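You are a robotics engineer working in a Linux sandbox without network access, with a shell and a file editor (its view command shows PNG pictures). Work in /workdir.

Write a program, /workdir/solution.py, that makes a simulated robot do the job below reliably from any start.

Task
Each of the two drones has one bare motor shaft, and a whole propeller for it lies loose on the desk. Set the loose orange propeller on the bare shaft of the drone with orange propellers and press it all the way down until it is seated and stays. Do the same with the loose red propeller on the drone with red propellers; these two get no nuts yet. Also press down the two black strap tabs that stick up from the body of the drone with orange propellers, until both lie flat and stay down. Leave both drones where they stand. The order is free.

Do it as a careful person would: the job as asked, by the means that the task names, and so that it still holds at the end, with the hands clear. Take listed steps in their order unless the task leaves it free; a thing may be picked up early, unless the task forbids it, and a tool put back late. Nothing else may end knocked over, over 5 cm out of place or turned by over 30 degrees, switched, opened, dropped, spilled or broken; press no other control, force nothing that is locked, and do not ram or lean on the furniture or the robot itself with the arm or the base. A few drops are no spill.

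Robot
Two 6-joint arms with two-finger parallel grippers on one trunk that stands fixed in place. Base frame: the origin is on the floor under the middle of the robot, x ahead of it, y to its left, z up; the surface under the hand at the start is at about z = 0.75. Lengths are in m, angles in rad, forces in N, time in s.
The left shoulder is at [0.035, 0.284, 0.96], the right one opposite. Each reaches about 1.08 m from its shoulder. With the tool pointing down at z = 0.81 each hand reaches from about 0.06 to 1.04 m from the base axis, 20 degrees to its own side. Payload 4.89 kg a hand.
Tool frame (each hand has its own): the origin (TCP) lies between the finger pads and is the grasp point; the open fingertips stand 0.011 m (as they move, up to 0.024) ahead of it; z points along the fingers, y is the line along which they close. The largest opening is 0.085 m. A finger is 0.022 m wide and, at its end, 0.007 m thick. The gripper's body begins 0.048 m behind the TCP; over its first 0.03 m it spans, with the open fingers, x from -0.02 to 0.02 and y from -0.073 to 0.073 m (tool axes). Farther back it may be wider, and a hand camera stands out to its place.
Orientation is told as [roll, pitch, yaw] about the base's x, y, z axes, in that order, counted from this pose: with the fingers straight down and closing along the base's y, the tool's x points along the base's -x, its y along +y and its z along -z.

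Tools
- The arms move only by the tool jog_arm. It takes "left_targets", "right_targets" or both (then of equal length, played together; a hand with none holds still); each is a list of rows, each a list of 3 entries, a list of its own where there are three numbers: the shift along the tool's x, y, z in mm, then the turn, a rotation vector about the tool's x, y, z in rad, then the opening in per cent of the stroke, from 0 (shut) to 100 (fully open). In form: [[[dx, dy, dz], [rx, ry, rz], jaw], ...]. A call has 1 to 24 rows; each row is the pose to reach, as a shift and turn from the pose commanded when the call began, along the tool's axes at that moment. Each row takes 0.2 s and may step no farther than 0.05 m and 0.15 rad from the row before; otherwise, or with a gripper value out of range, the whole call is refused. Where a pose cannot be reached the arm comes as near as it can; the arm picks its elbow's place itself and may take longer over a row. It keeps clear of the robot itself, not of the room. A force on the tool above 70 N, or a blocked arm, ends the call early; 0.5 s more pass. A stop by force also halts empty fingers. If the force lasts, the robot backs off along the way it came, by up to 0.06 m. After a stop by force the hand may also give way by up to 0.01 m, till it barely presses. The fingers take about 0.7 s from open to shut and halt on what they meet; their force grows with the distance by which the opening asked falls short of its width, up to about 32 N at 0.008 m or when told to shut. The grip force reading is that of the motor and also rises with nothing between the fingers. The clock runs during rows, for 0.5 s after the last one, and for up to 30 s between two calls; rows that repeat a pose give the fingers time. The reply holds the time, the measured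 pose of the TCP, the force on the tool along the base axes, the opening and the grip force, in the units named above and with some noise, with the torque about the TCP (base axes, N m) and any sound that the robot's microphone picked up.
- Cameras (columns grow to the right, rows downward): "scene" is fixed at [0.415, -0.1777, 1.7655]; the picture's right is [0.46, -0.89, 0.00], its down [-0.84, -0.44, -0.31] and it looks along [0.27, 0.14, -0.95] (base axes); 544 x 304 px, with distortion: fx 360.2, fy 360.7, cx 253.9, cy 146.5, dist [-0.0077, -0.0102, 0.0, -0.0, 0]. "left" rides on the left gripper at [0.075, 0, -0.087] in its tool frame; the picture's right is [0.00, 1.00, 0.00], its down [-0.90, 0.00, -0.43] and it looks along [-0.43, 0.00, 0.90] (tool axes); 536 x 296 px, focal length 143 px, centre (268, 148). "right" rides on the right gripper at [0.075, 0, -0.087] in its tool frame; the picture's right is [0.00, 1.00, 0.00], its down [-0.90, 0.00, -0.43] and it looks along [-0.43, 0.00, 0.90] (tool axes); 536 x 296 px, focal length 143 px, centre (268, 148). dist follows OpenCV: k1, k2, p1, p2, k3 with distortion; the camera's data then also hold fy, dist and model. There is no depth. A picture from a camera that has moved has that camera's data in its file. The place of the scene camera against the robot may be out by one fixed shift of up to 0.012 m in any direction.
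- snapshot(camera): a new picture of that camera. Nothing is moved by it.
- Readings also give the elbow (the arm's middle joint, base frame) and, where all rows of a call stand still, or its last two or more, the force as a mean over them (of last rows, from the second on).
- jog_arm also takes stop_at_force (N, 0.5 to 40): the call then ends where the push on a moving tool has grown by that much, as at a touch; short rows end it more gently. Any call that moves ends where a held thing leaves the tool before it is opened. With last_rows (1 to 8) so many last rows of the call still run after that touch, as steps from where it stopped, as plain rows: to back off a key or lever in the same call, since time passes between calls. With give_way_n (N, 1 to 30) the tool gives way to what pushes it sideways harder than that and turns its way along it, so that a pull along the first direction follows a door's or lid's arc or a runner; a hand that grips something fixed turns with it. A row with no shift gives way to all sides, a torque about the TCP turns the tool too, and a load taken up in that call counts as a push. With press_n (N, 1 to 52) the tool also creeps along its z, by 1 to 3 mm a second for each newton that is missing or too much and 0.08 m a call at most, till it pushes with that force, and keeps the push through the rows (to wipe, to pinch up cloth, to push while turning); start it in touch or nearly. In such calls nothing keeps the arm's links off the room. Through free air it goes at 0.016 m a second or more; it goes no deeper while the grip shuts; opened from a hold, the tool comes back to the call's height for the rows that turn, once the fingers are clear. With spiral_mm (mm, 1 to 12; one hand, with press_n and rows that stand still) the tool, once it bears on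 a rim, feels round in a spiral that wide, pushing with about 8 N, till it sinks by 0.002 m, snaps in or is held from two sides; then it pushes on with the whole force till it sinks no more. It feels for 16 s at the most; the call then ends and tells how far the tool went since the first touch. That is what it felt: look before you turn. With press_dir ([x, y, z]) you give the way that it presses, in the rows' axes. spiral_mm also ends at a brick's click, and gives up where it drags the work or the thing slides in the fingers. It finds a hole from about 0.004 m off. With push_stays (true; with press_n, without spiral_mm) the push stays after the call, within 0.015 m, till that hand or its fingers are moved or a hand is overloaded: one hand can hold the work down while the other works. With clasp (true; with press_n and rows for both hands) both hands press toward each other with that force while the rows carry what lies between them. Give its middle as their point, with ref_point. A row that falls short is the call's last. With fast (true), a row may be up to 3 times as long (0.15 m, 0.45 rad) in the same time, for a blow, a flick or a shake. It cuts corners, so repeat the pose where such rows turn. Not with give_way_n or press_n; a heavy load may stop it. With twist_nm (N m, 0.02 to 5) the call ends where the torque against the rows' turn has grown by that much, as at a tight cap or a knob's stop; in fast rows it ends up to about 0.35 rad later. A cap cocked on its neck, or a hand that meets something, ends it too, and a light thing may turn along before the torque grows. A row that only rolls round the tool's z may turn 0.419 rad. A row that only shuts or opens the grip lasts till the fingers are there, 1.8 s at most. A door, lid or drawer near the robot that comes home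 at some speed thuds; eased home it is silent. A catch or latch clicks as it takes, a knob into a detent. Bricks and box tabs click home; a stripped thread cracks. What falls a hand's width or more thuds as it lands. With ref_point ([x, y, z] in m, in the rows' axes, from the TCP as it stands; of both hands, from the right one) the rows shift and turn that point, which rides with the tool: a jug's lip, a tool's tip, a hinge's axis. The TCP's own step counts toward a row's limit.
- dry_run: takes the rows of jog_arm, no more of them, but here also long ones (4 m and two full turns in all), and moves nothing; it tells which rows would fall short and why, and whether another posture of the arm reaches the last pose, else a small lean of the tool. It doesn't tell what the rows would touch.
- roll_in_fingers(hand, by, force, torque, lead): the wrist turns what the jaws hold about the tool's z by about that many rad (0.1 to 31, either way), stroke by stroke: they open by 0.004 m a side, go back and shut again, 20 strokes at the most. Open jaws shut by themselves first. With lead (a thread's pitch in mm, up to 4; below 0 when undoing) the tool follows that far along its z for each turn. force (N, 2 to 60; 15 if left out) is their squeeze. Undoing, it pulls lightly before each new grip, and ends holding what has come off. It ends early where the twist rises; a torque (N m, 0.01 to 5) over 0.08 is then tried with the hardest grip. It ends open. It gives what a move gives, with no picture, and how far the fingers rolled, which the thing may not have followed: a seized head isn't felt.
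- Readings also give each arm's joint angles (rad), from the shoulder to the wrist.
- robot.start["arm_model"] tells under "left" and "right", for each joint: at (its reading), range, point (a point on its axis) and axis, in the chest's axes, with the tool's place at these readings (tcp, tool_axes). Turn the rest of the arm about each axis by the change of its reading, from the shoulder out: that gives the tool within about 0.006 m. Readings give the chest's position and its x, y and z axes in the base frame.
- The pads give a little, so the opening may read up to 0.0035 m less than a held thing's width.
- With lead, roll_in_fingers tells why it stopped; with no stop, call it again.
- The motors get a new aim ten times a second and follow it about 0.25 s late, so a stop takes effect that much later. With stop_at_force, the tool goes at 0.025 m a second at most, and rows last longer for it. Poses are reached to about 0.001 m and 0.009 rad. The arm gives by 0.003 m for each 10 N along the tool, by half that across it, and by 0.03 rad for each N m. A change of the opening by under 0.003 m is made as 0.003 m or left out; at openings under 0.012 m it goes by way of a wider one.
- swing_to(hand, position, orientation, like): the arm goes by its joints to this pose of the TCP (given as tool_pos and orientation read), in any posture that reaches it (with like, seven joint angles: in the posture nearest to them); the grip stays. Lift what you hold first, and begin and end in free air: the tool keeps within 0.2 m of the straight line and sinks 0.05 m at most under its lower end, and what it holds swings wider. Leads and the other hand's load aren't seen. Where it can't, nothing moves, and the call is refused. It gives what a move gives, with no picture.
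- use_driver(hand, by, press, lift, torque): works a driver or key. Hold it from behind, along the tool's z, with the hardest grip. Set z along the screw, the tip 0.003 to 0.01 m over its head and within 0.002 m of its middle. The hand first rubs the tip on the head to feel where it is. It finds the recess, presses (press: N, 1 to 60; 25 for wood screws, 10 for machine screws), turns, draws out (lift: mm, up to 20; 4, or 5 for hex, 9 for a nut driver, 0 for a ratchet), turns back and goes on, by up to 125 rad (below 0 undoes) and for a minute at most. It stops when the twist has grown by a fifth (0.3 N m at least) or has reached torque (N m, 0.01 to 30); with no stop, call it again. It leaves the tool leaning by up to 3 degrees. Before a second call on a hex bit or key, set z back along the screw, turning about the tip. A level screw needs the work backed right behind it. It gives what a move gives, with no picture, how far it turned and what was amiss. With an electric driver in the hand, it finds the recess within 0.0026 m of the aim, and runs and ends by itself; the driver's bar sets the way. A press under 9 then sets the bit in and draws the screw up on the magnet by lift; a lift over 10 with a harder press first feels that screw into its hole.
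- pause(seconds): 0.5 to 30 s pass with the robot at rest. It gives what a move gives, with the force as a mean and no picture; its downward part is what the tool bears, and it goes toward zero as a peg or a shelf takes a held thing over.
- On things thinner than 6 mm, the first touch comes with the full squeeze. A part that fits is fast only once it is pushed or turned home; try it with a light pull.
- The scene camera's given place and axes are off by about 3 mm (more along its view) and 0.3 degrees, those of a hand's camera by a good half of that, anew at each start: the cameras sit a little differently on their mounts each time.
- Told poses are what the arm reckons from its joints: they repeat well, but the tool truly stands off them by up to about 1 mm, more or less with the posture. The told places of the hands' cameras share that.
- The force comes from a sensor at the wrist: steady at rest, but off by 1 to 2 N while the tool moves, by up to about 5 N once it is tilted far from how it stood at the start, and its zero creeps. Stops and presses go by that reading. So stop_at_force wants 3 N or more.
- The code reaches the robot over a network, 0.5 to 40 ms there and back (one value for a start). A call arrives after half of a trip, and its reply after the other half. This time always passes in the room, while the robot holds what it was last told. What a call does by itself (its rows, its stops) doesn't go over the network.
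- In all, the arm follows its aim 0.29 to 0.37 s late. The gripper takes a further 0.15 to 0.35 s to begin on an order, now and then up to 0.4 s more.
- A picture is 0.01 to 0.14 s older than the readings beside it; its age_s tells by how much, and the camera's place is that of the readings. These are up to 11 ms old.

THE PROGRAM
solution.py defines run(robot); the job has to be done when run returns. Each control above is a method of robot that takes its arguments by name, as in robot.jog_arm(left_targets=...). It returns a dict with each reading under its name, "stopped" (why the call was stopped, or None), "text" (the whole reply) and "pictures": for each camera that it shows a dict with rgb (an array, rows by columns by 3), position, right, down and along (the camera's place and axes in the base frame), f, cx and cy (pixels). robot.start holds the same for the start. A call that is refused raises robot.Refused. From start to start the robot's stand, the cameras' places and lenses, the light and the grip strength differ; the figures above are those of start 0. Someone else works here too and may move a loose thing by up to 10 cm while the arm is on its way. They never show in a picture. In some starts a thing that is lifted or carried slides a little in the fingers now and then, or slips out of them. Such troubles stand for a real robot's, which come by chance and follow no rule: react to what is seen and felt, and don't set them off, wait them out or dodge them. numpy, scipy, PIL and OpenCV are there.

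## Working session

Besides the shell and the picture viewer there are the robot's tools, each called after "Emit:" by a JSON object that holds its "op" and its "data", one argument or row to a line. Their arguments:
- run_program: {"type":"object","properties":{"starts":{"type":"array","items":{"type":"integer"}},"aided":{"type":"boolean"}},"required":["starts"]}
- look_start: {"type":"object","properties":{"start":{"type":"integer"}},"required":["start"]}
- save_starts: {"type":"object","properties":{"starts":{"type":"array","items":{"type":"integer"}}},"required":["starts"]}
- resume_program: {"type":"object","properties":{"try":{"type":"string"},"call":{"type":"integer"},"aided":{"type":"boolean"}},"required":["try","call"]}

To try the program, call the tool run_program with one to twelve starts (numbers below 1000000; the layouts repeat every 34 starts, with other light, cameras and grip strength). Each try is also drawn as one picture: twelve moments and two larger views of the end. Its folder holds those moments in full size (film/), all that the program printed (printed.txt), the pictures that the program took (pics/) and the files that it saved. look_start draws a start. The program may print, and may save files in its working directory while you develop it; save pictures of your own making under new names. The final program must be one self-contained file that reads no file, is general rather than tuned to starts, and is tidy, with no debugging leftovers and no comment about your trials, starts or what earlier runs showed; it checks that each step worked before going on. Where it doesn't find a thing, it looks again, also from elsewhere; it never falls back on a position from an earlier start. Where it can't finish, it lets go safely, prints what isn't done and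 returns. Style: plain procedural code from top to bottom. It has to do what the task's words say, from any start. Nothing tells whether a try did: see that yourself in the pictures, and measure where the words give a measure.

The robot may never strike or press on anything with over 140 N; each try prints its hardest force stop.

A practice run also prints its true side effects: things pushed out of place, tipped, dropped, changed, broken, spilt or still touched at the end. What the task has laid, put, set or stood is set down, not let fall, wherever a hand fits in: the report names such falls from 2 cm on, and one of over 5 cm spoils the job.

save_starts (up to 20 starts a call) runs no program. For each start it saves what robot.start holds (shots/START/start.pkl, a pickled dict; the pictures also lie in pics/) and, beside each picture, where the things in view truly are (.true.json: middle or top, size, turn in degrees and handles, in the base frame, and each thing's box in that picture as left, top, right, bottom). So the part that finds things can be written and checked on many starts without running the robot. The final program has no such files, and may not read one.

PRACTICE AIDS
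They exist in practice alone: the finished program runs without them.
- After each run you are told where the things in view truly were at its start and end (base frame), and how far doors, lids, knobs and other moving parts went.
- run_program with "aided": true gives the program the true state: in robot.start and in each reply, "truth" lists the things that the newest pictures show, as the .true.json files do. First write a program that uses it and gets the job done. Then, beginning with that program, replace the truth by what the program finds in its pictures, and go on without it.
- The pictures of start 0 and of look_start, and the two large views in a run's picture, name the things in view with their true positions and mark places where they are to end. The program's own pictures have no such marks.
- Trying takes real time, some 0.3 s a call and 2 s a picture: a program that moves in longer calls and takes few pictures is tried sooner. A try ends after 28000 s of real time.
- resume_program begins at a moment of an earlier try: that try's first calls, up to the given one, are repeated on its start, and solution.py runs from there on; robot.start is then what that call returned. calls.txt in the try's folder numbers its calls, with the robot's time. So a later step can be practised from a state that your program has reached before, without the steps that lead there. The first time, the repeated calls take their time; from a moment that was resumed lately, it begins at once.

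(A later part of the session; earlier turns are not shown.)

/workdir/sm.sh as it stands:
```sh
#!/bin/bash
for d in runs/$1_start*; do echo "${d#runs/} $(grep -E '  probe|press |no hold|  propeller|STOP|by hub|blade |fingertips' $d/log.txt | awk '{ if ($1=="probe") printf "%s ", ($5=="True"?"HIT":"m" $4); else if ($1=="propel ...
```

Emit:
{"op": "run_program", "data": {
  "starts": [37,38,39,40,41,42]
}}

```text
start 37: the program ran to its end; ended at 173 s after 102 calls; force stops 0; side effects: none; picture: runs/057_start37/film.png
truly, at the start (base frame, m): amber drone nose port motor middle [0.695, -0.205, 0.776], turned to -0.0 degrees (shut 0.0, open 360.0); red drone nose starboard motor middle [0.715, 0.209, 0.776], turned to 0.0 degrees (shut 0.0, open 360.0); amber drone nose strap tab middle [0.789, -0.075, 0.808], turned to 70.0 degrees (shut 0.0, open 70.0); amber drone tail strap tab middle [0.814, -0.201, 0.817], turned to 70.0 degrees (shut 0.0, open 70.0); red drone nose strap tab middle [0.777, 0.147, 0.796], turned to -0.0 degrees (shut 0.0, open 70.0); red drone nose battery strap middle [0.772, 0.122, 0.79], slid to -0.0 (shut -0.003, open 0.003); amber nose port propeller middle [0.7, -0.396, 0.757], turned -90.0 degrees; red nose port propeller middle [0.69, 0.019, 0.786], turned -89.0 degrees; red drone nose port motor middle [0.686, 0.031, 0.775], turned to 0.3 degrees (shut 0.0, open 360.0); red-propeller drone middle [0.767, 0.109, 0.777], turned -99.0 degrees; red drone tail battery strap middle [0.811, 0.09, 0.792], slid to -0.0 (shut -0.003, open 0.003); red drone tail strap tab middle [0.807, 0.065, 0.797], turned to -0.0 degrees (shut 0.0, open 70.0); red tail starboard propeller middle [0.844, 0.199, 0.786],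 turned -90.0 degrees; amber nose starboard propeller middle [0.727, -0.012, 0.788], turned -90.0 degrees; red drone tail starboard motor middle [0.847, 0.187, 0.776], turned to -0.3 degrees (shut 0.0, open 360.0); tied strap bundle middle [0.831, 0.247, 0.77], turned -88.0 degrees
truly, at the end (base frame, m): amber drone nose port motor middle [0.696, -0.206, 0.774], turned to 3.4 degrees (shut 0.0, open 360.0); red drone nose starboard motor middle [0.716, 0.21, 0.776], turned to 0.2 degrees (shut 0.0, open 360.0); amber drone nose strap tab middle [0.783, -0.105, 0.811], turned to -0.0 degrees (shut 0.0, open 70.0); amber drone tail strap tab middle [0.819, -0.166, 0.812], turned to -0.0 degrees (shut 0.0, open 70.0); drone video goggles middle [0.743, -0.592, 0.801], turned -20.0 degrees; amber nose port propeller middle [0.693, -0.221, 0.786], turned -101.0 degrees; red nose starboard propeller middle [0.715, 0.198, 0.786], turned -56.0 degrees; padded pouch middle [0.87, -0.377, 0.77]; propeller nut middle [0.829, -0.225, 0.798], turned -89.0 degrees; amber tail port propeller middle [0.819, -0.219, 0.79], turned -89.0 degrees; yellow battery black lead middle [0.893, 0.499, 0.758]; amber drone tail port motor middle [0.829, -0.225, 0.778], turned to -0.0 degrees (shut 0.0, open 360.0); tied strap bundle middle [0.831, 0.247, 0.77], turned -88.0 degrees; yellow battery red lead middle [0.901, 0.499, 0.762]; yellow battery plug middle [0.899, 0.424, 0.754], turned -180.0 degrees; red drone nose strap tab middle [0.777, 0.147, 0.796], turned to -0.0 degrees (shut 0.0, open 70.0)
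truly, parts that move: amber drone nose port motor turns from 0 (shut) to 360 (open) degrees: -0 at the start, -0 to 7 on the way, 3.4 at the end; red drone nose starboard motor turns from 0 (shut) to 360 (open) degrees: 0 at the start, 0 to 0.2 on the way, 0.2 at the end; amber drone nose strap tab turns from 0 (shut) to 70 (open) degrees: 70 at the start, -0 to 70 on the way, -0 at the end; amber drone tail strap tab turns from 0 (shut) to 70 (open) degrees: 70 at the start, -0 to 70 on the way, -0 at the end; red drone nose strap tab turns from 0 (shut) to 70 (open) degrees: -0 at the start, -0 to -0 on the way, -0 at the end; red drone nose battery strap slides from -3 (shut) to 3 (open) mm: -0 at the start, -0 to -0 on the way, -0 at the end; red drone nose port motor turns from 0 (shut) to 360 (open) degrees: 0.3 at the start, 0.3 to 0.3 on the way, 0.3 at the end; red drone tail battery strap slides from -3 (shut) to 3 (open) mm: -0 at the start, -0 to -0 on the way, -0 at the end
Both propellers are seated and both tabs lie flat.

start 38: the program ran to its end; ended at 187 s after 117 calls; force stops 0; side effects: none; picture: runs/057_start38/film.png
truly, at the start (base frame, m): amber drone nose port motor middle [0.745, -0.255, 0.776], turned to -0.0 degrees (shut 0.0, open 360.0); red drone nose starboard motor middle [0.765, 0.159, 0.776], turned to 0.0 degrees (shut 0.0, open 360.0); amber drone nose strap tab middle [0.839, -0.125, 0.808], turned to 70.0 degrees (shut 0.0, open 70.0); amber drone tail strap tab middle [0.864, -0.251, 0.817], turned to 70.0 degrees (shut 0.0, open 70.0); amber nose port propeller middle [0.75, -0.446, 0.757], turned -90.0 degrees; red drone nose strap tab middle [0.827, 0.097, 0.796], turned to -0.0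 degrees (shut 0.0, open 70.0); red drone nose battery strap middle [0.822, 0.072, 0.79], slid to -0.0 (shut -0.003, open 0.003); red nose port propeller middle [0.74, -0.031, 0.786], turned -89.0 degrees; red nose starboard propeller middle [0.763, 0.321, 0.754], turned -90.0 degrees; amber drone nose battery strap middle [0.831, -0.18, 0.797], slid to -0.0 (shut -0.003, open 0.003); red drone nose port motor middle [0.736, -0.019, 0.775], turned to 0.3 degrees (shut 0.0, open 360.0); red-propeller drone middle [0.817, 0.059, 0.777], turned -99.0 degrees; amber-propeller drone middle [0.825, -0.176, 0.777], turned -99.0 degrees; amber tail port propeller middle [0.868, -0.271, 0.788], turned -90.0 degrees; amber drone tail port motor middle [0.877, -0.278, 0.776], turned to -0.0 degrees (shut 0.0, open 360.0); amber drone tail battery strap middle [0.873, -0.196, 0.797], slid to -0.0 (shut -0.003, open 0.003)
truly, at the end (base frame, m): amber drone nose port motor middle [0.746, -0.256, 0.774], turned to -1.2 degrees (shut 0.0, open 360.0); red drone nose starboard motor middle [0.766, 0.16, 0.776], turned to 0.5 degrees (shut 0.0, open 360.0); amber drone nose strap tab middle [0.832, -0.156, 0.811], turned to -0.0 degrees (shut 0.0, open 70.0); amber drone tail strap tab middle [0.869, -0.217, 0.812], turned to -0.0 degrees (shut 0.0, open 70.0); amber nose port propeller middle [0.741, -0.272, 0.786], turned -103.0 degrees; drone video goggles middle [0.793, -0.642, 0.801], turned -20.0 degrees; propeller nut middle [0.878, -0.276, 0.798], turned -89.0 degrees; amber tail port propeller middle [0.869, -0.27, 0.79], turned -89.0 degrees; red nose starboard propeller middle [0.765, 0.148, 0.786], turned -57.0 degrees; amber drone tail port motor middle [0.879, -0.276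, 0.778], turned to -0.0 degrees (shut 0.0, open 360.0); padded pouch middle [0.92, -0.427, 0.77]; amber drone nose battery strap middle [0.829, -0.179, 0.798], slid to 0.0002 (shut -0.003, open 0.003); amber-propeller drone middle [0.825, -0.175, 0.777], turned -98.0 degrees
truly, parts that move: amber drone nose port motor turns from 0 (shut) to 360 (open) degrees: -0 at the start, -1.2 to -0 on the way, -1.2 at the end; red drone nose starboard motor turns from 0 (shut) to 360 (open) degrees: 0 at the start, 0 to 0.5 on the way, 0.5 at the end; amber drone nose strap tab turns from 0 (shut) to 70 (open) degrees: 70 at the start, -0 to 70 on the way, -0 at the end; amber drone tail strap tab turns from 0 (shut) to 70 (open) degrees: 70 at the start, -0 to 70 on the way, -0 at the end; red drone nose strap tab turns from 0 (shut) to 70 (open) degrees: -0 at the start, -0 to -0 on the way, -0 at the end; red drone nose battery strap slides from -3 (shut) to 3 (open) mm: -0 at the start, -0 to -0 on the way, -0 at the end; amber drone nose battery strap slides from -3 (shut) to 3 (open) mm: -0 at the start, -0 to 0.2 on the way, 0.2 at the end; red drone nose port motor turns from 0 (shut) to 360 (open) degrees: 0.3 at the start, 0.3 to 0.3 on the way, 0.3 at the end
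Both propellers are seated and both tabs lie flat.

start 39: the program ran to its end; ended at 162 s after 96 calls; force stops 0; side effects: none; picture: runs/057_start39/film.png
truly, at the start (base frame, m): amber drone nose port motor middle [0.695, -0.155, 0.776], turned to -0.0 degrees (shut 0.0, open 360.0); red drone nose starboard motor middle [0.715, 0.259, 0.776], turned to 0.0 degrees (shut 0.0, open 360.0); amber drone nose strap tab middle [0.789, -0.025, 0.808], turned to 70.0 degrees (shut 0.0, open 70.0); amber drone tail strap tab middle [0.814, -0.151, 0.817], turned to 70.0 degrees (shut 0.0, open 70.0); amber nose port propeller middle [0.7, -0.346, 0.757], turned -90.0 degrees; padded pouch middle [0.87, -0.327, 0.77]; amber tail port propeller middle [0.818, -0.171, 0.788], turned -90.0 degrees; drone video goggles middle [0.743, -0.542, 0.801], turned -20.0 degrees; red nose port propeller middle [0.69, 0.069, 0.786], turned -89.0 degrees; amber drone tail port motor middle [0.827, -0.178, 0.776], turned to -0.0 degrees (shut 0.0, open 360.0); red drone nose port motor middle [0.686, 0.081, 0.775], turned to 0.3 degrees (shut 0.0, open 360.0); red drone nose strap tab middle [0.777, 0.197, 0.796], turned to -0.0 degrees (shut 0.0, open 70.0); red drone nose battery strap middle [0.772, 0.172, 0.79], slid to -0.0 (shut -0.003, open 0.003); amber drone nose battery strap middle [0.781, -0.08, 0.797], slid to -0.0 (shut -0.003, open 0.003); red-propeller drone middle [0.767, 0.159, 0.777], turned -99.0 degrees; amber drone tail battery strap middle [0.823, -0.096, 0.797], slid to -0.0 (shut -0.003, open 0.003)
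truly, at the end (base frame, m): amber drone nose port motor middle [0.696, -0.156, 0.774], turned to 0.8 degrees (shut 0.0, open 360.0); red drone nose starboard motor middle [0.716, 0.26, 0.776], turned to 4.0 degrees (shut 0.0, open 360.0); amber drone nose strap tab middle [0.782, -0.055, 0.811], turned to -0.0 degrees (shut 0.0, open 70.0); amber drone tail strap tab middle [0.818, -0.116, 0.812], turned to -0.0 degrees (shut 0.0, open 70.0); drone video goggles middle [0.743, -0.542, 0.801], turned -20.0 degrees; red nose starboard propeller middle [0.716, 0.249, 0.786], turned -54.0 degrees; tied strap bundle middle [0.831, 0.297, 0.77], turned -88.0 degrees; red drone nose strap tab middle [0.777, 0.197, 0.796], turned to -0.0 degrees (shut 0.0, open 70.0); amber nose port propeller middle [0.692, -0.172, 0.786], turned -103.0 degrees; padded pouch middle [0.87, -0.327, 0.77]; red drone nose battery strap middle [0.772, 0.172, 0.79], slid to -0.0 (shut -0.003, open 0.003); red tail starboard propeller middle [0.845, 0.248, 0.786], turned -90.0 degrees; yellow battery plug middle [0.899, 0.474, 0.754], turned -180.0 degrees; yellow battery black lead middle [0.893, 0.548, 0.758]; red drone tail starboard motor middle [0.848, 0.236, 0.776], turned to 0.9 degrees (shut 0.0, open 360.0); red-propeller drone middle [0.766, 0.159, 0.777], turned -101.0 degrees
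truly, parts that move: amber drone nose port motor turns from 0 (shut) to 360 (open) degrees: -0 at the start, -0 to 2.7 on the way, 0.8 at the end; red drone nose starboard motor turns from 0 (shut) to 360 (open) degrees: 0 at the start, 0 to 4 on the way, 4 at the end; amber drone nose strap tab turns from 0 (shut) to 70 (open) degrees: 70 at the start, -0 to 70 on the way, -0 at the end; amber drone tail strap tab turns from 0 (shut) to 70 (open) degrees: 70 at the start, -0 to 70 on the way, -0 at the end; amber drone tail port motor turns from 0 (shut) to 360 (open) degrees: -0 at the start, -0 to -0 on the way, -0 at the end; red drone nose port motor turns from 0 (shut) to 360 (open) degrees: 0.3 at the start, 0.3 to 0.3 on the way, 0.3 at the end; red drone nose strap tab turns from 0 (shut) to 70 (open) degrees: -0 at the start, -0 to -0 on the way, -0 at the end; red drone nose battery strap slides from -3 (shut) to 3 (open) mm: -0 at the start, -0 to -0 on the way, -0 at the end
Both propellers are seated and both tabs lie flat.

start 40: the program ran to its end; ended at 394 s after 251 calls; force stops 0; side effects: none; picture: runs/057_start40/film.png
truly, at the start (base frame, m): amber drone nose port motor middle [0.745, -0.205, 0.776], turned to -0.0 degrees (shut 0.0, open 360.0); red drone nose starboard motor middle [0.765, 0.209, 0.776], turned to 0.0 degrees (shut 0.0, open 360.0); amber drone nose strap tab middle [0.839, -0.075, 0.808], turned to 70.0 degrees (shut 0.0, open 70.0); amber drone tail strap tab middle [0.864, -0.201, 0.817], turned to 70.0 degrees (shut 0.0, open 70.0); amber nose port propeller middle [0.75, -0.396, 0.757], turned -90.0 degrees; drone video goggles middle [0.793, -0.592, 0.801], turned -20.0 degrees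; red nose port propeller middle [0.74, 0.019, 0.786], turned -89.0 degrees; red drone nose port motor middle [0.736, 0.031, 0.775], turned to 0.3 degrees (shut 0.0, open 360.0); amber tail port propeller middle [0.868, -0.221, 0.788], turned -90.0 degrees; padded pouch middle [0.92, -0.377, 0.77]; amber drone tail port motor middle [0.877, -0.228, 0.776], turned to -0.0 degrees (shut 0.0, open 360.0); red drone nose strap tab middle [0.827, 0.147, 0.796], turned to -0.0 degrees (shut 0.0, open 70.0); red drone nose battery strap middle [0.822, 0.122, 0.79], slid to -0.0 (shut -0.003, open 0.003); amber drone nose battery strap middle [0.831, -0.13, 0.797], slid to -0.0 (shut -0.003, open 0.003); red-propeller drone middle [0.817, 0.109, 0.777], turned -99.0 degrees; amber nose starboard propeller middle [0.777, -0.012, 0.788], turned -90.0 degrees
truly, at the end (base frame, m): amber drone nose port motor middle [0.747, -0.207, 0.776], turned to -2.5 degrees (shut 0.0, open 360.0); red drone nose starboard motor middle [0.774, 0.213, 0.776], turned to 10.9 degrees (shut 0.0, open 360.0); amber drone nose strap tab middle [0.834, -0.106, 0.81], turned to -0.0 degrees (shut 0.0, open 70.0); amber drone tail strap tab middle [0.871, -0.166, 0.81], turned to -0.0 degrees (shut 0.0, open 70.0); drone video goggles middle [0.793, -0.592, 0.801], turned -20.0 degrees; amber nose port propeller middle [0.744, -0.222, 0.788], turned -101.0 degrees; red nose starboard propeller middle [0.773, 0.202, 0.786], turned -54.0 degrees; padded pouch middle [0.92, -0.377, 0.77]; propeller nut middle [0.88, -0.226, 0.795], turned -88.0 degrees; amber tail port propeller middle [0.871, -0.219, 0.788], turned -88.0 degrees; tied strap bundle middle [0.881, 0.247, 0.77], turned -88.0 degrees
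truly, parts that move: amber drone nose port motor turns from 0 (shut) to 360 (open) degrees: -0 at the start, -5.2 to 6 on the way, -2.5 at the end; red drone nose starboard motor turns from 0 (shut) to 360 (open) degrees: 0 at the start, -0.5 to 10.9 on the way, 10.9 at the end; amber drone nose strap tab turns from 0 (shut) to 70 (open) degrees: 70 at the start, -0 to 70 on the way, -0 at the end; amber drone tail strap tab turns from 0 (shut) to 70 (open) degrees: 70 at the start, -0 to 70 on the way, -0 at the end; red drone nose port motor turns from 0 (shut) to 360 (open) degrees: 0.3 at the start, -0.5 to 0.3 on the way, -0.5 at the end; amber drone tail port motor turns from 0 (shut) to 360 (open) degrees: -0 at the start, -0 to -0 on the way, -0 at the end; red drone nose strap tab turns from 0 (shut) to 70 (open) degrees: -0 at the start, -0 to -0 on the way, -0 at the end; red drone nose battery strap slides from -3 (shut) to 3 (open) mm: -0 at the start, -0 to -0 on the way, -0 at the end
Both propellers are seated and both tabs lie flat.

start 41: the program ran to its end; ended at 177 s after 110 calls; force stops 0; side effects: none; picture: runs/057_start41/film.png
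truly, at the start (base frame, m): amber drone nose port motor middle [0.695, -0.205, 0.776], turned to -0.0 degrees (shut 0.0, open 360.0); red drone nose starboard motor middle [0.715, 0.209, 0.776], turned to 0.0 degrees (shut 0.0, open 360.0); amber drone nose strap tab middle [0.789, -0.075, 0.808], turned to 70.0 degrees (shut 0.0, open 70.0); amber drone tail strap tab middle [0.814, -0.201, 0.817], turned to 70.0 degrees (shut 0.0, open 70.0); red nose port propeller middle [0.69, 0.019, 0.786], turned -89.0 degrees; red drone nose port motor middle [0.686, 0.031, 0.775], turned to 0.3 degrees (shut 0.0, open 360.0); red drone nose strap tab middle [0.777, 0.147, 0.796], turned to -0.0 degrees (shut 0.0, open 70.0); red drone nose battery strap middle [0.772, 0.122, 0.79], slid to -0.0 (shut -0.003, open 0.003); red-propeller drone middle [0.767, 0.109, 0.777], turned -99.0 degrees; red drone tail strap tab middle [0.807, 0.065, 0.797], turned to -0.0 degrees (shut 0.0, open 70.0); amber nose starboard propeller middle [0.727, -0.012, 0.788], turned -90.0 degrees; red drone tail battery strap middle [0.811, 0.09, 0.792], slid to -0.0 (shut -0.003, open 0.003); amber drone nose starboard motor middle [0.723, -0.024, 0.776], turned to -0.1 degrees (shut 0.0, open 360.0); red drone power socket middle [0.865, 0.099, 0.807], turned to 8.0 degrees (shut -15.0, open 45.0); red tail starboard propeller middle [0.844, 0.199, 0.786], turned -90.0 degrees; red tail port propeller middle [0.814, 0.021, 0.786], turned -90.0 degrees
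truly, at the end (base frame, m): amber drone nose port motor middle [0.695, -0.205, 0.776], turned to 6.6 degrees (shut 0.0, open 360.0); red drone nose starboard motor middle [0.718, 0.21, 0.776], turned to 7.1 degrees (shut 0.0, open 360.0); amber drone nose strap tab middle [0.784, -0.106, 0.81], turned to -0.0 degrees (shut 0.0, open 70.0); amber drone tail strap tab middle [0.82, -0.167, 0.81], turned to -0.0 degrees (shut 0.0, open 70.0); drone video goggles middle [0.743, -0.592, 0.801], turned -20.0 degrees; amber nose port propeller middle [0.692, -0.22, 0.788], turned -102.0 degrees; red nose starboard propeller middle [0.718, 0.199, 0.786], turned -53.0 degrees; padded pouch middle [0.87, -0.377, 0.77]; propeller nut middle [0.828, -0.226, 0.795], turned -89.0 degrees; amber tail port propeller middle [0.819, -0.22, 0.788], turned -89.0 degrees; tied strap bundle middle [0.831, 0.247, 0.77], turned -88.0 degrees; yellow battery black lead middle [0.893, 0.498, 0.758]; amber drone tail port motor middle [0.828, -0.226, 0.776], turned to -0.0 degrees (shut 0.0, open 360.0); yellow battery red lead middle [0.901, 0.499, 0.762]; yellow battery plug middle [0.899, 0.424, 0.754], turned -180.0 degrees; red drone nose strap tab middle [0.777, 0.146, 0.796], turned to -0.0 degrees (shut 0.0, open 70.0)
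truly, parts that move: amber drone nose port motor turns from 0 (shut) to 360 (open) degrees: -0 at the start, -0 to 8.5 on the way, 6.6 at the end; red drone nose starboard motor turns from 0 (shut) to 360 (open) degrees: 0 at the start, 0 to 7.1 on the way, 7.1 at the end; amber drone nose strap tab turns from 0 (shut) to 70 (open) degrees: 70 at the start, -0 to 70 on the way, -0 at the end; amber drone tail strap tab turns from 0 (shut) to 70 (open) degrees: 70 at the start, -0 to 70 on the way, -0 at the end; red drone nose port motor turns from 0 (shut) to 360 (open) degrees: 0.3 at the start, 0.3 to 0.3 on the way, 0.3 at the end; red drone nose strap tab turns from 0 (shut) to 70 (open) degrees: -0 at the start, -0 to -0 on the way, -0 at the end; red drone nose battery strap slides from -3 (shut) to 3 (open) mm: -0 at the start, -0 to -0 on the way, -0 at the end; red drone tail strap tab turns from 0 (shut) to 70 (open) degrees: -0 at the start, -0 to -0 on the way, -0 at the end
Both propellers are seated and both tabs lie flat.

start 42: the program ran to its end; ended at 187 s after 116 calls; force stops 0; side effects: none; picture: runs/057_start42/film.png
truly, at the start (base frame, m): amber drone nose port motor middle [0.745, -0.255, 0.776], turned to -0.0 degrees (shut 0.0, open 360.0); red drone nose starboard motor middle [0.765, 0.159, 0.776], turned to 0.0 degrees (shut 0.0, open 360.0); amber drone nose strap tab middle [0.839, -0.125, 0.808], turned to 70.0 degrees (shut 0.0, open 70.0); amber drone tail strap tab middle [0.864, -0.251, 0.817], turned to 70.0 degrees (shut 0.0, open 70.0); red drone nose strap tab middle [0.827, 0.097, 0.796], turned to -0.0 degrees (shut 0.0, open 70.0); red drone nose battery strap middle [0.822,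 0.072, 0.79], slid to -0.0 (shut -0.003, open 0.003); red nose starboard propeller middle [0.763, 0.321, 0.754], turned -90.0 degrees; red nose port propeller middle [0.74, -0.031, 0.786], turned -89.0 degrees; red-propeller drone middle [0.817, 0.059, 0.777], turned -99.0 degrees; red drone nose port motor middle [0.736, -0.019, 0.775], turned to 0.3 degrees (shut 0.0, open 360.0); tied strap bundle middle [0.881, 0.196, 0.77], turned -88.0 degrees; red drone tail battery strap middle [0.861, 0.04, 0.792], slid to -0.0 (shut -0.003, open 0.003); red tail starboard propeller middle [0.894, 0.149, 0.786], turned -90.0 degrees; red drone tail strap tab middle [0.857, 0.015, 0.797], turned to -0.0 degrees (shut 0.0, open 70.0); red drone tail starboard motor middle [0.897, 0.137, 0.776], turned to -0.3 degrees (shut 0.0, open 360.0); amber nose starboard propeller middle [0.777, -0.062, 0.788], turned -90.0 degrees
truly, at the end (base frame, m): amber drone nose port motor middle [0.746, -0.257, 0.774], turned to -2.6 degrees (shut 0.0, open 360.0); red drone nose starboard motor middle [0.766, 0.159, 0.776], turned to 2.4 degrees (shut 0.0, open 360.0); amber drone nose strap tab middle [0.832, -0.156, 0.811], turned to -0.0 degrees (shut 0.0, open 70.0); amber drone tail strap tab middle [0.869, -0.217, 0.812], turned to -0.0 degrees (shut 0.0, open 70.0); amber nose port propeller middle [0.742, -0.272, 0.786], turned -102.0 degrees; drone video goggles middle [0.793, -0.642, 0.801], turned -20.0 degrees; propeller nut middle [0.878, -0.276, 0.798], turned -88.0 degrees; amber tail port propeller middle [0.869, -0.269, 0.79], turned -88.0 degrees; red nose starboard propeller middle [0.766, 0.148, 0.786], turned -53.0 degrees; padded pouch middle [0.92, -0.427, 0.77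]; amber drone tail port motor middle [0.879, -0.276, 0.778], turned to -0.0 degrees (shut 0.0, open 360.0); amber drone nose battery strap middle [0.829, -0.179, 0.798], slid to 0.0002 (shut -0.003, open 0.003); amber-propeller drone middle [0.824, -0.175, 0.778], turned -97.0 degrees
truly, parts that move: amber drone nose port motor turns from 0 (shut) to 360 (open) degrees: -0 at the start, -2.7 to -0 on the way, -2.6 at the end; red drone nose starboard motor turns from 0 (shut) to 360 (open) degrees: 0 at the start, 0 to 2.4 on the way, 2.4 at the end; amber drone nose strap tab turns from 0 (shut) to 70 (open) degrees: 70 at the start, -0 to 70 on the way, -0 at the end; amber drone tail strap tab turns from 0 (shut) to 70 (open) degrees: 70 at the start, -0 to 70 on the way, -0 at the end; red drone nose strap tab turns from 0 (shut) to 70 (open) degrees: -0 at the start, -0 to -0 on the way, -0 at the end; red drone nose battery strap slides from -3 (shut) to 3 (open) mm: -0 at the start, -0 to -0 on the way, -0 at the end; red drone nose port motor turns from 0 (shut) to 360 (open) degrees: 0.3 at the start, 0.3 to 0.3 on the way, 0.3 at the end; red drone tail battery strap slides from -3 (shut) to 3 (open) mm: -0 at the start, -0.1 to -0 on the way, -0.1 at the end
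Both propellers are seated and both tabs lie flat.
```

```bash
cd /workdir && ./sm.sh 057
```

```text
057_start37 [orange] m2.1 HIT P20T [red] m1.5 HIT P20T  | tip 0.7
057_start38 [orange] <STOP held> <no hold> [orange] HIT P20T [red] m1.1 HIT P20T  | tip 0.94
057_start39 [orange] HIT P20T [red] m2.4 HIT P20T  | tip 0.64
057_start40 [orange] m0.3 m2.4 m2.4 HIT P20T [red] <STOP held> [red] <by hub> [red] m1.2 m1.4 m1.3 <STOP held> [red] <by hub> <by hub> [red] <by hub> <STOP held> [red] HIT P20T  | tip 0.7
057_start41 [orange] m2.7 m1.5 HIT P20T [red] HIT P20T  | tip 0.78
057_start42 [orange] HIT P20T [red] m2.4 m2.3 m2.4 m2.1 HIT P20T  | tip 0.91
```

```bash
cd /workdir && cat fin.sh && ./fin.sh && wc -l solution.py && sed -n 1,330p solution.py
```

```text
#!/bin/bash
grep -v '#DEV' /workdir/sol.py > /workdir/solution.py
python -c "import ast;ast.parse(open('/workdir/solution.py').read())"
814 solution.py
"""Fits the loose orange and red propellers to their drones and presses the orange drone's strap tabs flat."""
from types import SimpleNamespace

import cv2
import numpy as np
from scipy import ndimage
from scipy.spatial.transform import Rotation

UP = np.array([0.0, 0.0, 1.0])
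DESK = 0.75

# The hand, in its tool frame.
TOOL_DOWN = np.diag([-1.0, 1.0, -1.0])
CAMERA = np.array([0.075, 0.0, -0.087])
WRIST = np.array([0.0, 0.0, -0.242])
FINGERTIP = 0.024
CORNER = np.array([-0.011, 0.0, FINGERTIP])  # The lowest edge of the fingertips while the hand leans.
LEAN = 0.68  # At this pitch the camera looks straight down between the fingers at a held hub.
PEER = 0.805  # At this pitch it looks straight down past the hub.
FREE_ROWS = 160  # Picture rows from here on show the fingers.

# The left arm, in the base frame.
ARM_FOOT = np.array([0.06, 0.42, 0.96])
WRIST_REACH = 0.885

# A propeller.
HUB_HALF_HEIGHT = 0.004
BLADE_LENGTH = 0.065
BLADES = np.array([(reach * np.cos(angle), reach * np.sin(angle), 0.0)  # Seven points along each blade.
                   for angle in np.radians([0, 120, 240]) for reach in np.linspace(0.018, 0.054, 7)])
LOOSE_HEIGHT = DESK + 0.006
HELD_WIDTH = (0.0127, 0.0145)
TWIST = {'orange': -0.26, 'red': 0.26}  # The blades' slant lets the fingers farthest over the hub at this turn.

# A drone, in its own frame: u toward the tail, v to the left of that.
MOTORS = np.array([[-0.067, -0.091], [-0.067, 0.091], [0.067, -0.091], [0.067, 0.091]])
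FRAME = np.array([(*(share * motor), 0.015) for motor in MOTORS for share in (0.4, 0.6, 0.8, 1.0)]
                 + [(u, 0.0, 0.04) for u in (-0.04, 0.0, 0.04, 0.08)])  # Circles (u, v, radius) that cover it.
MOUNT_AHEAD = 0.049
MOUNTED_HEIGHT = DESK + 0.038
SHAFT_TIP = DESK + 0.0475
STRAP_TOP = DESK + 0.07
TABS = {'nose': (0.006, 0.018), 'tail': (0.051, -0.028)}

TRAVEL_HEIGHT = DESK + 0.15
ATTEMPTS = 16
PROBES = 8
LANDINGS = 3
LOOKOUTS = [(0.78, -0.2), (0.78, 0.2), (0.78, -0.45), (0.78, 0.45), (0.62, -0.25), (0.62, 0.25), (0.78, 0.0)]


# ---------------------------------------------------------------- geometry

def heading(angle):
    angle = np.asarray(angle, float)
    return np.stack([np.cos(angle), np.sin(angle), np.zeros_like(angle)], -1)


def wrapped(angle, period=2 * np.pi):
    return (angle + period / 2) % period - period / 2


def at_height(place, height):
    return np.array([place[0], place[1], height])


def apart(a, b):
    return np.linalg.norm(np.asarray(a)[..., :2] - np.asarray(b)[..., :2], axis=-1)


def placed(poses, model):
    """Where the points (u, v, z) of a model lie when it stands at the poses (x, y, angle)."""
    x, y, angle = np.moveaxis(np.asarray(poses, float)[..., None, :], -1, 0)
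    u, v, z = np.asarray(model, float).T
    cos, sin = np.cos(angle), np.sin(angle)
    return np.stack([x + cos * u - sin * v, y + sin * u + cos * v, z + 0 * x], -1)


def level_grid(middle, half_x, half_y, step):
    x, y = (np.arange(-round(half / step), round(half / step) + 1) * step for half in (half_x, half_y))
    return np.asarray(middle, float) + np.stack([*np.meshgrid(x, y, indexing='ij'), np.zeros((len(x), len(y)))], -1)


def tilt_of(pose):
    return np.linalg.norm(pose[3:5])


def motor_places(pose, height):
    return placed(pose, np.c_[MOTORS, np.full(4, height)])


def tool_axes(orientation):
    return Rotation.from_euler('xyz', orientation).as_matrix() @ TOOL_DOWN


# ---------------------------------------------------------------- seeing

def channels(picture):
    return np.moveaxis(picture['rgb'], 2, 0).astype(np.float32)


def subdued(picture):
    """The colour channels on a scale that keeps glints from outweighing the shade."""
    return 40 * np.log(channels(picture) + 15)


def pixels(picture, points):
    rays = np.asarray(points, float) - picture['position']
    scale = picture['f'] / np.maximum(rays @ picture['along'], 1e-6)
    return picture['cy'] - 0.5 + scale * (rays @ picture['down']), picture['cx'] - 0.5 + scale * (rays @ picture['right'])


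def sample(picture, image, points, order=1):
    return ndimage.map_coordinates(image, pixels(picture, points), order=order, mode='nearest', prefilter=False)


def in_view(picture, points):
    row, column = pixels(picture, points)
    return (row >= 0) & (row < FREE_ROWS) & (column >= 0) & (column < picture['rgb'].shape[1] - 1)


def best_poses(score, tries, steps, spacing, count):
    """The best few poses (x, y, angle) among the tries that lie well apart, each refined and with its score."""
    if len(tries) == 0:
        return []
    values = np.concatenate([score(part) for part in np.array_split(tries, len(tries) // 5000 + 1)])
    around = np.stack(np.meshgrid(*[np.arange(-2, 3)] * 3), -1).reshape(-1, 3) * steps
    found = []
    while len(tries) and len(found) < count:
        pose = tries[np.argmax(values)]
        others = apart(tries, pose) > spacing
        tries, values = tries[others], values[others]
        for scale in (1, 1, 0.5, 0.25, 0.125):
            pose = pose + scale * around[np.argmax(score(pose + scale * around))]
        found.append((pose, score(pose[None])[0]))
    return sorted(found, key=lambda entry: -entry[1])


def best_place(score, guess, reach):
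    """The place level with the guess and within reach of it that scores best, with its score."""
    step = 0.0006
    while step > 2e-5:
        tries = level_grid(guess, reach, reach, step).reshape(-1, 3)
        values = score(tries)
        guess, reach, step = tries[np.argmax(values)], step, step / 3
    return guess, values.max()


def drones_in(picture):
    """Poses where four dark arms and an orange camera mount show."""
    red, green, blue = channels(picture)
    orange, dark = np.clip(red - blue, 0, 80) / 80, -np.log(np.maximum(green, blue) + 20)
    along = np.concatenate([np.linspace(0.42, 0.72, 5)[:, None] * motor for motor in MOTORS])
    across = along[:, ::-1] * [1, -1] / np.linalg.norm(along, axis=1, keepdims=True)
    arm_edges = [np.c_[np.r_[along + side * across, along - side * across], np.full(40, DESK + 0.012)]
                 for side in (0.0035, 0.0105)]
    rim = np.array([(-1, -0.5), (-1, 0.5), (1, -0.5), (1, 0.5), (-0.5, -1), (0.5, -1), (-0.5, 1), (0.5, 1)])
    mount_edges = [np.c_[rim * half - [MOUNT_AHEAD, 0], np.full(8, DESK + 0.05)]
                   for half in ((0.016, 0.012), (0.024, 0.020))]

    def score(poses):
        arms = np.subtract(*(sample(picture, dark, placed(poses, points)) for points in arm_edges))
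        mount = np.subtract(*(sample(picture, orange, placed(poses, points)) for points in mount_edges))
        return 0.7 * np.tanh(arms / 0.6).mean(1) + 0.3 * mount.mean(1)

    grid = level_grid(at_height(picture['position'], DESK + 0.05), 0.3, 0.45, 0.004)
    mounts = grid[cv2.blur(sample(picture, orange, grid) * in_view(picture, grid), (6, 6)) > 0.5]
    angles = np.radians(np.arange(-180, 180, 5))
    tries = mounts[:, None] + MOUNT_AHEAD * heading(angles)
    tries[..., 2] = angles
    return best_poses(score, tries.reshape(-1, 3), (0.002, 0.002, 0.03), 0.12, 3)


def blade_scores(picture, blades, coldest=-255):
    """How much warmer than its surroundings each of the three blades looks, for many placings of BLADES."""
    red, green, blue = channels(picture)
    warmth = np.maximum(red - 0.35 * (green + blue), coldest)
    lines = blades.reshape(len(blades), 3, -1, 3)
    across = np.cross(lines[:, :, -1:] - lines[:, :, :1], lines[:, :, 3:4] - picture['position'])
    across /= np.linalg.norm(across, axis=-1, keepdims=True)
    values = [sample(picture, warmth, lines + offset * across) for offset in (-0.0025, 0.0025, -0.012, 0.012)]
    return np.tanh((np.mean(values[:2], 0) - np.max(values[2:], 0)) / 27).mean(2)


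def hub_scores(picture, hubs):
    """How much these places look like a hub, which is a small disc of deep red on both kinds of propeller."""
    red, green, _ = channels(picture)
    depth = np.maximum(red - green, 0) / (red + green + 40)
    return sample(picture, ndimage.gaussian_filter(depth, 2) - ndimage.gaussian_filter(depth, 7), hubs) / 0.3


def propellers_at(picture, hubs, height, count):
    """Poses of level propellers at or near these hub places."""
    def score(poses):
        blades = blade_scores(picture, placed(poses, BLADES + height * UP))
        return (blades.mean(1) + blades.min(1)) / 2

    angles = np.radians(np.arange(0, 120, 8))
    tries = np.c_[np.repeat(hubs[:, :2], len(angles), 0), np.tile(angles, len(hubs))]
    return best_poses(score, tries, (0.0015, 0.0015, 0.05), 0.03, count)


def blade_colour(picture, blades):
    _, green, blue = (sample(picture, channel, blades) for channel in channels(picture))
    return 'orange' if np.median((green - blue) / (green + blue + 20)) > 0.07 else 'red'


def loose_propellers_in(picture, colour, other_motors):
    """Poses of propellers of this colour that are not on one of the other motors, the clearest first."""
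    red, green, _ = channels(picture)
    camera = picture['position']
    behind = camera + (other_motors - camera) * (camera[2] - LOOSE_HEIGHT) / (camera[2] - MOUNTED_HEIGHT)
    grid = level_grid(at_height(camera, LOOSE_HEIGHT), 0.25, 0.45, 0.004)
    redness = cv2.blur(sample(picture, red - green, grid), (7, 7))
    likely = grid[(redness > cv2.blur(redness, (31, 31)) + 4) & in_view(picture, grid)]
    likely = likely[apart(likely[:, None], behind).min(1) > 0.04]
    found = propellers_at(picture, likely, LOOSE_HEIGHT, 4)
    return [pose for pose, score in found if score > 0.45 and apart(pose, behind).min() > 0.04
            and blade_colour(picture, placed(pose, BLADES + LOOSE_HEIGHT * UP)) == colour]


def tilted(poses, model):
    """Where the points of a model lie at the poses (x, y, z, tilt about x, tilt about y, angle)."""
    turns = Rotation.from_rotvec(poses[:, 3:] * [1, 1, 0]) * Rotation.from_rotvec(poses[:, 3:] * [0, 0, 1])
    return poses[:, None, :3] + np.einsum('nij,kj->nki', turns.as_matrix(), model)


def tilted_propeller_in(pictures, place, other_motors):
    """The pose in space near a place that fits several pictures of a propeller best, with its score."""
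    grid = np.stack([level_grid(at_height(place, height), 0.08, 0.08, 0.002)
                     for height in np.arange(LOOSE_HEIGHT, STRAP_TOP + 0.01, 0.003)])
    likeness = np.min([hub_scores(picture, grid) for picture in pictures], 0)
    peaks = likeness == ndimage.maximum_filter(likeness, (1, 7, 7))
    peaks &= apart(grid[..., None, :], other_motors).min(-1) > 0.04
    hubs = grid[peaks][np.argsort(-likeness[peaks])[:60]]
    dice = np.random.default_rng(0)
    poses = np.c_[np.repeat(hubs, 700, 0), dice.uniform(-1.05, 1.05, (700 * len(hubs), 3))]
    for scale in np.geomspace(1, 0.1, 8):
        blades = tilted(poses, BLADES)
        # Nothing counts as colder than black here, or a drone's arm on the green mat would pass for a blade.
        scores = np.mean([0.4 * hub_scores(picture, poses[:, :3]) + 0.6 * blade_scores(picture, blades, 12).mean(1)
                          for picture in pictures], 0)
        best = poses[np.argsort(-scores)[:200]]
        changes = dice.normal(size=(20 * len(best), 6)) * [0.0015, 0.0015, 0.003, 0.15, 0.15, 0.1]
        poses = np.r_[best, np.repeat(best, 20, 0) + scale * changes]
    return best[0], scores.max()


def ring_centre(picture, images, guess, radius, reach):
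    """The centre about which the images are most nearly the same all round, and how nearly (0 to 1)."""
    radii = np.linspace(0.1, 1, 12)
    rings = radii[:, None, None] * radius * heading(np.arange(32) * np.pi / 16)
    weights = np.sqrt(radii) / np.sqrt(radii).sum()

    def score(centres):
        between = within = 0
        for image in images:
            values = sample(picture, image, centres[:, None, None] + rings, 3)
            means = values.mean(2)
            between = between + (means - (means @ weights)[:, None]) ** 2 @ weights
            within = within + values.var(2) @ weights
        return between / (between + within + 4.0)

    return best_place(score, guess, reach)


def dark_spot(picture, image, guess, reach, inner, outer):
    """The place where a small circle is darkest against an evenly bright wider one, and by how much."""
    circle = heading(np.arange(16) * np.pi / 8)

    def score(centres):
        middle, rim = (sample(picture, image, centres[:, None] + radius * circle, 3) for radius in (inner, outer))
        return rim.mean(1) - 0.5 * rim.std(1) - middle.mean(1)

    return best_place(score, guess, reach)


def tip_in(picture, guess):
    """The tip of a shaft seen from above, or None."""
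    tip, score = ring_centre(picture, subdued(picture), guess, 0.0035, 0.0025)
    return tip if score > 0.3 else None


def motor_in(picture, guess):
    """The middle of a bare motor seen from above, or None."""
    motor, roundness = ring_centre(picture, subdued(picture), guess, 0.018, 0.007)
    return motor if roundness > 0.2 else None


def hole_in(picture, guess, reach):
    """The hole of a propeller's hub seen from above, or None."""
    red, green, _ = channels(picture)
    spot, contrast = dark_spot(picture, np.log((red + 15) / (green + 15)), guess, reach, 0.0012, 0.0042)
    hole, score = ring_centre(picture, [red - green], spot, 0.0048, 0.0006)
    return hole if contrast > 0.05 and score > 0.65 else None


def raised_tabs(picture, pose):
    """The tabs whose white print does not face up, as it does when they lie flat."""
    grey = channels(picture).min(0)
    raised = []
    for name, (u, v) in TABS.items():
        label, strap = (sample(picture, grey, placed(pose, level_grid([u, middle, STRAP_TOP], 0.005, half, 0.001).reshape(-1, 3)))
                        for middle, half in ((0.85 * v, 0.012), (v - np.sign(v) * 0.03, 0.005)))
        if np.percentile(label, 75) < np.median(strap) + 50:
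            raised.append(name)
    return raised


# ---------------------------------------------------------------- moving

def reading(arm, name):
    return np.array(arm.state[f'{arm.side}_{name}'])


def tool_pose(arm):
    return reading(arm, 'tool_pos'), tool_axes(reading(arm, 'orientation'))


def jog(arm, shifts, turns=None, **options):
    """Plays rows given in the tool's axes and tells why they stopped early, if they did."""
    turns = np.zeros((len(shifts), 3)) if turns is None else turns
    rows = [[(1000 * np.asarray(shift, float)).tolist(), np.asarray(turn).tolist(), arm.opening]
            for shift, turn in zip(shifts, turns)]
    arm.state = arm.robot.jog_arm(**{f'{arm.side}_targets': rows}, **options)
    arm.parked = False
    return arm.state['stopped']


def move_to(arm, position, yaw, pitch=0.0, step=0.04, **options):
```

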